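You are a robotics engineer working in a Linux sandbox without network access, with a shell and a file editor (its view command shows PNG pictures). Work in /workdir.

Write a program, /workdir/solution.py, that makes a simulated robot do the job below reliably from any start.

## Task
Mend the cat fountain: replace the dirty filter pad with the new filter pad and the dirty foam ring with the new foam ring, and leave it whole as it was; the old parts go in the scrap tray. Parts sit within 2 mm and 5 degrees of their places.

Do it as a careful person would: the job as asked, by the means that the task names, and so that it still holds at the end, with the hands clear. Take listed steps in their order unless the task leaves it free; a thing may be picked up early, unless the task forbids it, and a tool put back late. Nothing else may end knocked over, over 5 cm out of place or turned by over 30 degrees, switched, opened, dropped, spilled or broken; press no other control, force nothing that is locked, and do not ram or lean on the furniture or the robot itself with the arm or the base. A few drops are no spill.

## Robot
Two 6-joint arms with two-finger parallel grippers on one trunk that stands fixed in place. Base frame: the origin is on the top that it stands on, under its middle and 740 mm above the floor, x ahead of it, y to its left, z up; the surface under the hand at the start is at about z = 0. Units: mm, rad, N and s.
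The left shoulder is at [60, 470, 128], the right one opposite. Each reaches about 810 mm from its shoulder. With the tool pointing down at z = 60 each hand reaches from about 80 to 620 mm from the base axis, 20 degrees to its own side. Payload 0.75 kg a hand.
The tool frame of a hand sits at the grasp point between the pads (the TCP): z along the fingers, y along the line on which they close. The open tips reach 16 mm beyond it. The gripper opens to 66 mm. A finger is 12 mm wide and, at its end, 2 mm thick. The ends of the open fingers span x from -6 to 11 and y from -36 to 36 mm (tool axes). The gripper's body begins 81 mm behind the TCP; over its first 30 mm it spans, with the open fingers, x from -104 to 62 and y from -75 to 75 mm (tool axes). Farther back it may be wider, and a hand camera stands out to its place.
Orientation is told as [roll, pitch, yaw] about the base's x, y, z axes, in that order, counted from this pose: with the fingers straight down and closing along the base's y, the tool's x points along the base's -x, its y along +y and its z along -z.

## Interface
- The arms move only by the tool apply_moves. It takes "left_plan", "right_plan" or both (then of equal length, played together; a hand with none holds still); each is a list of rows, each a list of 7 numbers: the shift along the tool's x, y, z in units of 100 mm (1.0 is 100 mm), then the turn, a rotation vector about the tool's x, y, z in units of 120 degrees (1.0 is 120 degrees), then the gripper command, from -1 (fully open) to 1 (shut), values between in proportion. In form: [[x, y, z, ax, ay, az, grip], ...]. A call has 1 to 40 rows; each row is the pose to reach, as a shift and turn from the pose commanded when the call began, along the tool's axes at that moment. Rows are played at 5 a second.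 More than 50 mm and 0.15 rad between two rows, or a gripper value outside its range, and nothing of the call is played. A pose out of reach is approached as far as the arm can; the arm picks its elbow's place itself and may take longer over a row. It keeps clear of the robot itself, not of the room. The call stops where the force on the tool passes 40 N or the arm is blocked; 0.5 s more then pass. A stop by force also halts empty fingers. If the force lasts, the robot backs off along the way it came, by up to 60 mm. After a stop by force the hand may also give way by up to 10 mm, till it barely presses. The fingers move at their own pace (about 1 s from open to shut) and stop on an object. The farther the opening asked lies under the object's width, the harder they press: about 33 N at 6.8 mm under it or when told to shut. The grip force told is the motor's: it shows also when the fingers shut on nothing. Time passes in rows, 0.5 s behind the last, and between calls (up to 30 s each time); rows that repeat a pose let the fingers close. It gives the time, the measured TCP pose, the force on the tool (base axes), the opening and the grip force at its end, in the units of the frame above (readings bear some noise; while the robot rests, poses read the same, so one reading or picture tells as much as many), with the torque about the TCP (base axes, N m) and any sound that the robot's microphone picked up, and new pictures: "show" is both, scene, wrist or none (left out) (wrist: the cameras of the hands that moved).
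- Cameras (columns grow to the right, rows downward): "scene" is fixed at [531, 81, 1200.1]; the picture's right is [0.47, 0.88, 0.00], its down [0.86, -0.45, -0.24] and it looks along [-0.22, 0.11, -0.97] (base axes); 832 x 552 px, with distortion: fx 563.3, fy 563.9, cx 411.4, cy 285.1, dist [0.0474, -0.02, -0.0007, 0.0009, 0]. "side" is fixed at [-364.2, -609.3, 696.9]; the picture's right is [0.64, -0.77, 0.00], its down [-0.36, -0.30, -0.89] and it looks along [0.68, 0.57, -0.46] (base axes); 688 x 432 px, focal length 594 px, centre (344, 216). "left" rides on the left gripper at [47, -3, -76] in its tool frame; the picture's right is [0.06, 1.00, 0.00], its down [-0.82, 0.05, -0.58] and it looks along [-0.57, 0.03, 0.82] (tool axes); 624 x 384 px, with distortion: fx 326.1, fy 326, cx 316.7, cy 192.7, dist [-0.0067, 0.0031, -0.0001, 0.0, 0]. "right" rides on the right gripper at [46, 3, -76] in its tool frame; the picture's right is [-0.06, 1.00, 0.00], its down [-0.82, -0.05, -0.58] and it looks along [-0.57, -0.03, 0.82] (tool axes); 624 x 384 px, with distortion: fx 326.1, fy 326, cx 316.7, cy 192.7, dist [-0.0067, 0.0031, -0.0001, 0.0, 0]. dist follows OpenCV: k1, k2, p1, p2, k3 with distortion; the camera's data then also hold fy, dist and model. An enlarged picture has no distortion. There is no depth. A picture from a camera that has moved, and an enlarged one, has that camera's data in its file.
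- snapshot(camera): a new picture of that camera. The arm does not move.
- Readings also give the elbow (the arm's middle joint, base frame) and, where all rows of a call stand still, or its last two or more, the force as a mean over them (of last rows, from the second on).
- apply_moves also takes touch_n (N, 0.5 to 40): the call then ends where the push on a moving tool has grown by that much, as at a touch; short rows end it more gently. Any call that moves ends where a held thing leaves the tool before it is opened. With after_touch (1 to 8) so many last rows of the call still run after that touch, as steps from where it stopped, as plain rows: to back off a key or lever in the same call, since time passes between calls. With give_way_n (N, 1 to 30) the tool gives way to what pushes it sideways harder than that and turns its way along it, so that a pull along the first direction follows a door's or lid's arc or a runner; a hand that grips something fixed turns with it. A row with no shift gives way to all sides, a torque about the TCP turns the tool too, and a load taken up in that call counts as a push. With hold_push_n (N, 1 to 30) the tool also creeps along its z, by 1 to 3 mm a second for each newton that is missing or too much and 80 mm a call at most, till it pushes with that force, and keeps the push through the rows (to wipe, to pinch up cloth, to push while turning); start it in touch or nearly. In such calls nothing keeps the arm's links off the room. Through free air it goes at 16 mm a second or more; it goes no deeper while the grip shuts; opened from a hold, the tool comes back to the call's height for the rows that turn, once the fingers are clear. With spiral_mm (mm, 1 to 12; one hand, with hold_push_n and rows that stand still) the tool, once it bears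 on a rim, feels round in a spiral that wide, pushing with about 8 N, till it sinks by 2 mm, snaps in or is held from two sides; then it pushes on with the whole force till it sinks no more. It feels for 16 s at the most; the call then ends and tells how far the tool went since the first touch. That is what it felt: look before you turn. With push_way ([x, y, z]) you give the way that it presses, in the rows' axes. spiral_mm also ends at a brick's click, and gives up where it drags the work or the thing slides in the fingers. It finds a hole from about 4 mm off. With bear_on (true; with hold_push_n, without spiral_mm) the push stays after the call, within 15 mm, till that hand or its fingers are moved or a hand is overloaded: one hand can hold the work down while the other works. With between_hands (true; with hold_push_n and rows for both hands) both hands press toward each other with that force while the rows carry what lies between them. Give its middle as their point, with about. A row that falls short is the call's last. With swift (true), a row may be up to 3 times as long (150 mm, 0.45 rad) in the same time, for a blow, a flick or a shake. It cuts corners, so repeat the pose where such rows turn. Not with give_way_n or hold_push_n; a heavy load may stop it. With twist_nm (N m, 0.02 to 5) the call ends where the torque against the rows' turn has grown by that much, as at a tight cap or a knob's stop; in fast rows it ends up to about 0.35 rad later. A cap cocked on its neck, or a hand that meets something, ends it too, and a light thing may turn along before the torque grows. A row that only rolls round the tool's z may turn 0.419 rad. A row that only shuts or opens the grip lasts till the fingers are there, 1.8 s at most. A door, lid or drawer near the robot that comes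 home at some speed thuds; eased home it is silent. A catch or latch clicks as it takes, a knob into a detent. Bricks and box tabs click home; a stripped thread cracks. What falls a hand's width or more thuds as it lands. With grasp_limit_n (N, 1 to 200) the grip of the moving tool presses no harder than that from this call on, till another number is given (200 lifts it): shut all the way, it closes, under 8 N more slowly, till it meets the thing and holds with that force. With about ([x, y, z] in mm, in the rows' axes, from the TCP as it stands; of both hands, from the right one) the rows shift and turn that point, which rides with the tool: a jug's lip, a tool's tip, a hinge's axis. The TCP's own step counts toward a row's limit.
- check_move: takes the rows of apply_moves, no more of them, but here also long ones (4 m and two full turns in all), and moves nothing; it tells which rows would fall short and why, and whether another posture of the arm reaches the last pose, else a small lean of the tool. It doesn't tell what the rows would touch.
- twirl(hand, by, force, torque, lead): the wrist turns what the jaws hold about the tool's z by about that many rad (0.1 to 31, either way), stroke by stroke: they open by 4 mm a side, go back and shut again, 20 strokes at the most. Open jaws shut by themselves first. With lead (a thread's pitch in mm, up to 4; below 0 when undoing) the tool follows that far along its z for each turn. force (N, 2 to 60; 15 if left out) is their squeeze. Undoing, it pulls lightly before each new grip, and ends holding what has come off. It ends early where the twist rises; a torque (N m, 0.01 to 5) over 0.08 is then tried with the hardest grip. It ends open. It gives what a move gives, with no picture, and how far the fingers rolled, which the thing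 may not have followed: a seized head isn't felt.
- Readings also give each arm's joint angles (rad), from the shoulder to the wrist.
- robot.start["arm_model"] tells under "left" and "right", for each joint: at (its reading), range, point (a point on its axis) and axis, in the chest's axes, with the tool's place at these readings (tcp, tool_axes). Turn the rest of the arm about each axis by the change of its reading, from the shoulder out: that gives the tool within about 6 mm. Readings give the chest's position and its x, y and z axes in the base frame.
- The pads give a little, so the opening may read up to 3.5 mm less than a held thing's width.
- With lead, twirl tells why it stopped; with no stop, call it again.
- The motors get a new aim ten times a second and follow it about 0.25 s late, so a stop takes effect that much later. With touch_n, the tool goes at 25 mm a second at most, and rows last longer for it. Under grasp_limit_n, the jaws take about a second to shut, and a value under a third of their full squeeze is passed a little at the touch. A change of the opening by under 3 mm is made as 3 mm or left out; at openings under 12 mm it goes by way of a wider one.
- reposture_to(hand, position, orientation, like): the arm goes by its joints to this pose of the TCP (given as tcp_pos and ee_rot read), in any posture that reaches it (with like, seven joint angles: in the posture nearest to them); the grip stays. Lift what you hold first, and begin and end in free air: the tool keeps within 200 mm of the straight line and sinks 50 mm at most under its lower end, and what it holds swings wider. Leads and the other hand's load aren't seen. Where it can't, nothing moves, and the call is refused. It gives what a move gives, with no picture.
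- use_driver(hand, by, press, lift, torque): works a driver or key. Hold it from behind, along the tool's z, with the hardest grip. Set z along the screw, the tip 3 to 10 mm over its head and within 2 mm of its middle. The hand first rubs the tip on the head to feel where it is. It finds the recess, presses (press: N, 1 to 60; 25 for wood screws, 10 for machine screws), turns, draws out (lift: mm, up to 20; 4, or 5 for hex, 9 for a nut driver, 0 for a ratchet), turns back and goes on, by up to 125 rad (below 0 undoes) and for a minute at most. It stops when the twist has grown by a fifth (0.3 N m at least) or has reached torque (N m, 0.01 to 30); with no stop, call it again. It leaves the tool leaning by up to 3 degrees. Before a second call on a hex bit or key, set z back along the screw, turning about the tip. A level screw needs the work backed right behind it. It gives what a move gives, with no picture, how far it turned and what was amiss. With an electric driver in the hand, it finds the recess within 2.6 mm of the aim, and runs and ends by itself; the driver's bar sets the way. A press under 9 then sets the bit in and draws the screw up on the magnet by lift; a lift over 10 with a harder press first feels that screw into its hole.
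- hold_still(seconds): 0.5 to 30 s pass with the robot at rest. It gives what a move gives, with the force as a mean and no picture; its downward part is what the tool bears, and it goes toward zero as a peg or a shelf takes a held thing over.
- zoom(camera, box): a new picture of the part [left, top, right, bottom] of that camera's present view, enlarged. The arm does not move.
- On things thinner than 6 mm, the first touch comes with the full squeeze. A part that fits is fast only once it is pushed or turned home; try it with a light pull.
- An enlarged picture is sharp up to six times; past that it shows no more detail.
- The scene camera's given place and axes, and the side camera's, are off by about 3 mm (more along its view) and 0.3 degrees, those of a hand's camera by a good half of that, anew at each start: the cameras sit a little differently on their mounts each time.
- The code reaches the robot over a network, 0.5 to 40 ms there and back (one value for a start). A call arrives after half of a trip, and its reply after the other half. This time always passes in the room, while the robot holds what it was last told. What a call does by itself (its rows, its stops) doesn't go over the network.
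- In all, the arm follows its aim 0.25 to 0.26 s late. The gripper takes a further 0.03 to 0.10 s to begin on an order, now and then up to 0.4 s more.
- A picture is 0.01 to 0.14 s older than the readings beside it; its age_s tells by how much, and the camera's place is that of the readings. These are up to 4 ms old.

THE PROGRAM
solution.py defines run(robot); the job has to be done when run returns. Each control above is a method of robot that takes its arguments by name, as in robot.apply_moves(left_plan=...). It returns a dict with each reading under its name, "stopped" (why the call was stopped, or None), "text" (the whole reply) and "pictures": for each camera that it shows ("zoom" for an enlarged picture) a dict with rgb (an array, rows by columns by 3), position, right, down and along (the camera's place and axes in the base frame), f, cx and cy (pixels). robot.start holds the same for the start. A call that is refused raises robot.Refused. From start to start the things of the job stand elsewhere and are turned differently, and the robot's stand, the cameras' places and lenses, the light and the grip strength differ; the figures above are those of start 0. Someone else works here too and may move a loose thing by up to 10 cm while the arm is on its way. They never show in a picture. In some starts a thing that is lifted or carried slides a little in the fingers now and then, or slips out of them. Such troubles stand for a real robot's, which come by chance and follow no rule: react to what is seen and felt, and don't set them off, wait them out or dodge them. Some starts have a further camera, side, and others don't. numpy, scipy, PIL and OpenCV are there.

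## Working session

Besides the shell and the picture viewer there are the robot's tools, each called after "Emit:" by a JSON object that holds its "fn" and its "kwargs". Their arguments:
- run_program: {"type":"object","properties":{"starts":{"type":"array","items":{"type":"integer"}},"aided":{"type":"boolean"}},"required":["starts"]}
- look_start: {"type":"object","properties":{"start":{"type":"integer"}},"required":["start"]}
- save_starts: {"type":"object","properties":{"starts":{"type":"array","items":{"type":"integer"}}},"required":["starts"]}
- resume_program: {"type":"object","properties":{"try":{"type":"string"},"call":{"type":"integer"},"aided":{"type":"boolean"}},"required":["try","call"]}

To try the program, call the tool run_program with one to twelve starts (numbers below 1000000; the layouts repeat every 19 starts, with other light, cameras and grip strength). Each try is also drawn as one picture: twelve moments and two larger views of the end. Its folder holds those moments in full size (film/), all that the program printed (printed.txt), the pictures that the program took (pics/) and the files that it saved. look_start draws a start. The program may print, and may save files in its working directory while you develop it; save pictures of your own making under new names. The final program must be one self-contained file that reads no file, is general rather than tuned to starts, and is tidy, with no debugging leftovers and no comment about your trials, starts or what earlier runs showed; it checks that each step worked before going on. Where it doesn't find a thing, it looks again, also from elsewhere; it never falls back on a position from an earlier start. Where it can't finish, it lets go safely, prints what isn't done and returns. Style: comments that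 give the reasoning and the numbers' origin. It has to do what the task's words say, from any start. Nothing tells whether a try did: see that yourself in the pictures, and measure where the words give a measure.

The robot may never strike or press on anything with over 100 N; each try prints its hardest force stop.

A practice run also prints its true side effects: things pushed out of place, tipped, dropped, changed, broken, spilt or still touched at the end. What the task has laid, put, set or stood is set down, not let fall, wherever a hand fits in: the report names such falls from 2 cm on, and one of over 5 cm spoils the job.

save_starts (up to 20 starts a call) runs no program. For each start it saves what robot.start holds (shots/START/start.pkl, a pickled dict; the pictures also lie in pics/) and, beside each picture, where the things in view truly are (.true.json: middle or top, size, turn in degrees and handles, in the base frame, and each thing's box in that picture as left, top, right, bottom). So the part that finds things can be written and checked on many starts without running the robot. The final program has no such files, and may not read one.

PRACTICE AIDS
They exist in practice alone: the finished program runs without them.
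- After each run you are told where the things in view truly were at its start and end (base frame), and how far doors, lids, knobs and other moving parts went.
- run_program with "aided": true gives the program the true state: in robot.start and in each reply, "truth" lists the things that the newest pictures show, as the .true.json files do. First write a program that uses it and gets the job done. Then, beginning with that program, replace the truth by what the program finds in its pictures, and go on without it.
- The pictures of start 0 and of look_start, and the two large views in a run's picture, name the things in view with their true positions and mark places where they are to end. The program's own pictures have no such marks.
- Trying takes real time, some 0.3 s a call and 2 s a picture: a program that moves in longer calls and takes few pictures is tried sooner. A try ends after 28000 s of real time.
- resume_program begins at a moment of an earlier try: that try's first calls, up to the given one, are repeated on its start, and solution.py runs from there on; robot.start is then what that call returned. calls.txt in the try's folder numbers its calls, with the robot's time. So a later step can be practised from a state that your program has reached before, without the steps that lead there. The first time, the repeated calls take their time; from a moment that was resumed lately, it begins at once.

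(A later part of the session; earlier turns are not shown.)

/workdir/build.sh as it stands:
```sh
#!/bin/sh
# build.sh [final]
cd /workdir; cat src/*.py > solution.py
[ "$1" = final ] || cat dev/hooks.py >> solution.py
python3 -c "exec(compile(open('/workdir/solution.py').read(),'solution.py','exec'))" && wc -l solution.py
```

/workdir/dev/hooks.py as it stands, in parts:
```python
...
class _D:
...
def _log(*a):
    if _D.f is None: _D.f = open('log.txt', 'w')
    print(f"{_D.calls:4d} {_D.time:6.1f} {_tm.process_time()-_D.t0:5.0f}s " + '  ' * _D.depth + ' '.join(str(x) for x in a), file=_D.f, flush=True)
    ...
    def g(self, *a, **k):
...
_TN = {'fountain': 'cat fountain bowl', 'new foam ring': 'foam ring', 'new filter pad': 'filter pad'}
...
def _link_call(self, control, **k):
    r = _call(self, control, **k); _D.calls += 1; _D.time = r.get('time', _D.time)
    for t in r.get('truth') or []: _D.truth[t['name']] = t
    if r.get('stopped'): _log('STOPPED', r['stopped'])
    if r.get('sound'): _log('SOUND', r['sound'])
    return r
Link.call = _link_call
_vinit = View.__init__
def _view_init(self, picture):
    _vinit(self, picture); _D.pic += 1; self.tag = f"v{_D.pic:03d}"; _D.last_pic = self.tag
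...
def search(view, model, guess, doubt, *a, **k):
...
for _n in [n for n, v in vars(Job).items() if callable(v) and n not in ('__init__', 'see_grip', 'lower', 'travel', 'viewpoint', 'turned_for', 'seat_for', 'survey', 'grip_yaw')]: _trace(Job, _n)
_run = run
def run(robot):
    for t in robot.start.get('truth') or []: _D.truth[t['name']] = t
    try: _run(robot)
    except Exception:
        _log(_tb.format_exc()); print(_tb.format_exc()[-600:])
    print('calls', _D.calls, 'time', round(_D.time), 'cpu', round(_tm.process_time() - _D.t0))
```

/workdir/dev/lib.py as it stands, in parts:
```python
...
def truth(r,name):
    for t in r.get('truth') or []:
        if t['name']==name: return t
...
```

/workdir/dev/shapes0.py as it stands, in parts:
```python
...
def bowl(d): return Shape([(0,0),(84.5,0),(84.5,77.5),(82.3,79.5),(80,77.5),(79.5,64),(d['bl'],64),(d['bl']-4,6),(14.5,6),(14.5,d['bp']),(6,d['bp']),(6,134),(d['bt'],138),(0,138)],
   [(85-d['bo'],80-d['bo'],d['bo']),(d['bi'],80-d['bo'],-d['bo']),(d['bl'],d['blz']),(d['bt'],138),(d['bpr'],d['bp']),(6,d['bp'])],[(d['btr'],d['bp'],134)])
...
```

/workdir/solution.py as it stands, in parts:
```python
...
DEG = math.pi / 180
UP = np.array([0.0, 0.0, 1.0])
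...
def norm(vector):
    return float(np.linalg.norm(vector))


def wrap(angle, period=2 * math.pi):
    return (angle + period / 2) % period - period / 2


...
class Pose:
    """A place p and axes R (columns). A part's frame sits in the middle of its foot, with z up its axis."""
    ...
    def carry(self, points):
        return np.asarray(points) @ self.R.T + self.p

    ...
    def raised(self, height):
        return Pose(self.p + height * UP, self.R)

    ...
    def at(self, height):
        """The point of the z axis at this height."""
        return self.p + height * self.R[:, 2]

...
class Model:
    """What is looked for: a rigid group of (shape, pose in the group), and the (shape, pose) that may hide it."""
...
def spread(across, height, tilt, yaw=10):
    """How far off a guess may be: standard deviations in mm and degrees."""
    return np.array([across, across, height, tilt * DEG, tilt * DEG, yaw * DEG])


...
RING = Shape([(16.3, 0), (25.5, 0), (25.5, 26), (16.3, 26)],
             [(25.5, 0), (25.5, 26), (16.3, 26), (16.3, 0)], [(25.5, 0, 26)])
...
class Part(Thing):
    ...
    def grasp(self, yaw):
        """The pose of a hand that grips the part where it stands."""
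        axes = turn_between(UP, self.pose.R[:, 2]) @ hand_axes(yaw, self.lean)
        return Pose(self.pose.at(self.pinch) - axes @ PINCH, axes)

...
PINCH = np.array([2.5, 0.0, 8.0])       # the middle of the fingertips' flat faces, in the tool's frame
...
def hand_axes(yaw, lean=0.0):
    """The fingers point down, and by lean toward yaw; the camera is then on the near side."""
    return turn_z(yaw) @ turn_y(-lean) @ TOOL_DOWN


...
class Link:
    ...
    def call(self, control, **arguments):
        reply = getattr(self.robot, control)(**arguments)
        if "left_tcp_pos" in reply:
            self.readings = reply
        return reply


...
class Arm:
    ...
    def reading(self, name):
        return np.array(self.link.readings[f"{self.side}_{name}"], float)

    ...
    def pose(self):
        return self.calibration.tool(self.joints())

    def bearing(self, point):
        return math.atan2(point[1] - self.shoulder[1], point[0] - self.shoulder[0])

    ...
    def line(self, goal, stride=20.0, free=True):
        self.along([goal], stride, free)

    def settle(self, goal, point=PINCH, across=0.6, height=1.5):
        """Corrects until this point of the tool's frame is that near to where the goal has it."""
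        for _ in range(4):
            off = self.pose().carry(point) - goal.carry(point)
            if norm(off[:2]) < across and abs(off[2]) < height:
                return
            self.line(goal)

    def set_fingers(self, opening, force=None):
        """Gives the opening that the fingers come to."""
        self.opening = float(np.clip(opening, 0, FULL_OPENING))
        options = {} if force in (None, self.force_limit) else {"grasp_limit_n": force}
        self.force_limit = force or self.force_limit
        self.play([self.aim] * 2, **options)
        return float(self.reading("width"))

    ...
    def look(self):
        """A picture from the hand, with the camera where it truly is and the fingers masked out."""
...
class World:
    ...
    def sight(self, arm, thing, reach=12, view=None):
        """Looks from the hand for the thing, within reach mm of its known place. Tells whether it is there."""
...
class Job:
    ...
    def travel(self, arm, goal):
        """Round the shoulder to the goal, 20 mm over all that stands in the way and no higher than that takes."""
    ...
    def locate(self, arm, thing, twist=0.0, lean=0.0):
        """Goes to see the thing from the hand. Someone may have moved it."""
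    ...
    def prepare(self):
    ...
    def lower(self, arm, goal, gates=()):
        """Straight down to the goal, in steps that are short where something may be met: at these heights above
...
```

View /tmp/m.png

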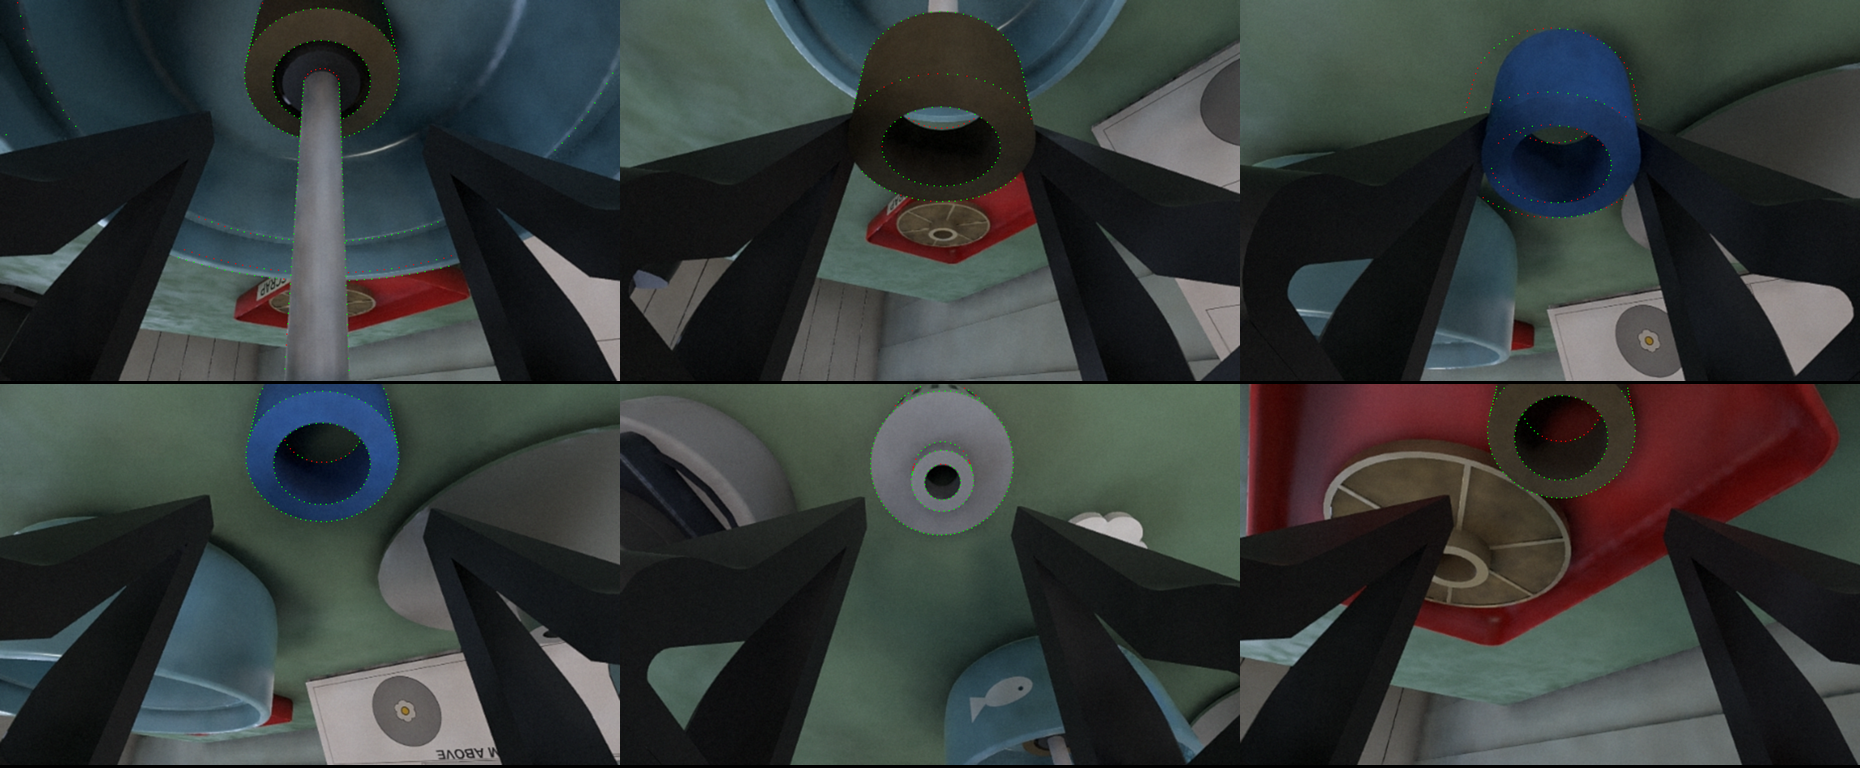

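```bash
cd /workdir && python3 - <<'E'
p='/workdir/dev/hooks.py'; s=open(p).read()
s=s.replace("    for t in r.get('truth') or []: _D.truth[t['name']] = t\n    if r.get('stopped')","""    for t in r.get('truth') or []:
        o = _D.truth.get(t['name']); _D.truth[t['name']] = t
        held = [_TN.get(a.held.name, a.held.name) for a in (_D.job.left, _D.job.right) if a.held] if _D.job else []
        c = lambda t: np.array(t.get('centre', t.get('top')))
        if o and t['name'] not in held and (norm(c(o) - c(t)) > 1.5 or abs(wrap(o['yaw'] - t['yaw'], 360)) > 2):
            _log('TRUTH', t['name'], c(o), o['yaw'], '->', c(t), t['yaw'], 'tilt', t.get('tilt'))
    if r.get('stopped')""")
s=s.replace("_run = run\n","""_jinit = Job.__init__
def _job_init(self, robot): _D.job = self; _jinit(self, robot)
Job.__init__ = _job_init
_run = run
""").replace("print(_tb.format_exc()[-600:])","print(_tb.format_exc()[-200:])")
open(p,'w').write(s)
E
./build.sh; cat >> solution.py <<'E'
def _exp(self):
    w, arm = self.world, self.left
    self.prepare()
    for part in w.stack[::-1]:
        (self.scrap if part.dirty else self.park)(part)
    self.locate(arm, w.bowl)
    c = w.bowl.pose.p; yaw = arm.bearing(c)
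    for lean, opening in ((20, 66), (20, 56), (16, 60), (24, 60), (28, 60), (24, 66), (33, 60)):
        arm.set_fingers(opening)
        ax = hand_axes(yaw, lean * DEG); g = lambda z: Pose(c + z * UP - ax @ PINCH, ax)
        self.travel(arm, g(166)); w.sight(arm, w.bowl); c = w.bowl.pose.p; arm.settle(g(166))
        arm.line(g(62), stride=8)
        for z in np.arange(59, 20, -2.5):
            arm.line(g(z), free=False); at = arm.pose().carry(PINCH) - c
            if at[2] - z > 3.5: break
        _log('EXP', lean, opening, 'pinch', at, arm.reading('force'), arm.reading('ft_torque'))
        v = arm.look(); cv2.imwrite(f'probe{lean}_{opening}.png', v.rgb[..., ::-1])
        arm.line(g(166), stride=10)
    part = w.new_ring; part.pinch = 24
    self.locate(arm, part); yaw = arm.bearing(part.pose.p); arm.set_fingers(66)
    self.travel(arm, part.grasp(yaw).raised(35)); w.sight(arm, part); arm.settle(part.grasp(yaw).raised(35)); self.lower(arm, part.grasp(yaw))
    for o, f in ((50, 15), (56, 15), (48.5, 15), (56, 15), (47, 15), (56, 15), (0, 1), (56, 1), (0, 2), (56, 2), (0, 3), (56, 15), (48.5, 15)):
        arm.set_fingers(o, f)
        if o < 55:
            self.link.call('hold_still', seconds=1.5); _log('EXP ring', o, f, arm.reading('width'), arm.reading('gripper_force'))
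            search(arm.look(), Model([(RING, Pose())]), part.pose, spread(1, 1, 1), 2)
    arm.line(arm.pose().raised(25), stride=8); _log('EXP up', arm.reading('width'))
    search(arm.look(), Model([(RING, Pose())]), part.pose.raised(25), spread(1, 1, 1), 2)
Job.mend = _exp
E
```

```text
1578 solution.py
```

Emit:
{"fn": "run_program", "kwargs": {"starts": [1], "aided": true}}

```text
start 1: the program ran to its end; ended at 388 s after 221 calls; force stops 0; side effects: cf bowl is still touched; picture: runs/012_start1/film.png
truly, at the start (base frame, mm): cat fountain bowl middle [246.0, 139.0, 69.0], turned -74.0 degrees; foam ring middle [229.0, 302.0, 13.0], turned -84.0 degrees; filter pad middle [264.0, 505.0, 11.0], turned 73.0 degrees; steel dome middle [246.0, 139.0, 98.0], turned -74.0 degrees; flower spout middle [246.0, 139.0, 139.0], turned -74.0 degrees; scrap tray top [440.0, -120.0, 4.0], turned -90.0 degrees; leaflet middle [576.0, 281.0, 133.0], turned -96.0 degrees
truly, at the end (base frame, mm): cat fountain bowl middle [246.0, 139.0, 69.0], turned -74.0 degrees; foam ring middle [229.0, 302.0, 13.0], turned -84.0 degrees; pump cage middle [21.0, 132.0, 25.0], turned 170.0 degrees; filter holder middle [434.0, 601.0, 17.0], turned 5.0 degrees; filter pad middle [264.0, 505.0, 11.0], turned 73.0 degrees; steel dome middle [368.0, 340.0, 24.0], turned -37.0 degrees; flower spout middle [102.0, 190.0, 17.0], turned 160.0 degrees; dirty filter pad middle [445.0, -163.0, 15.0], turned -130.0 degrees; dirty foam ring middle [246.0, 139.0, 30.0], turned -74.0 degrees; scrap tray top [440.0, -120.0, 4.0], turned -90.0 degrees; scrap tray middle [440.0, -120.0, 15.0], turned -90.0 degrees; leaflet middle [576.0, 281.0, 133.0], turned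 -96.0 degrees
^^^^^^^^
  File "solution.py", line 1320, in pick
    raise Setback(f"the fingers did not get down beside the {part.name}")
<run_path>.Setback: the fingers did not get down beside the dirty foam ring

calls 221 time 388 cpu 17
```

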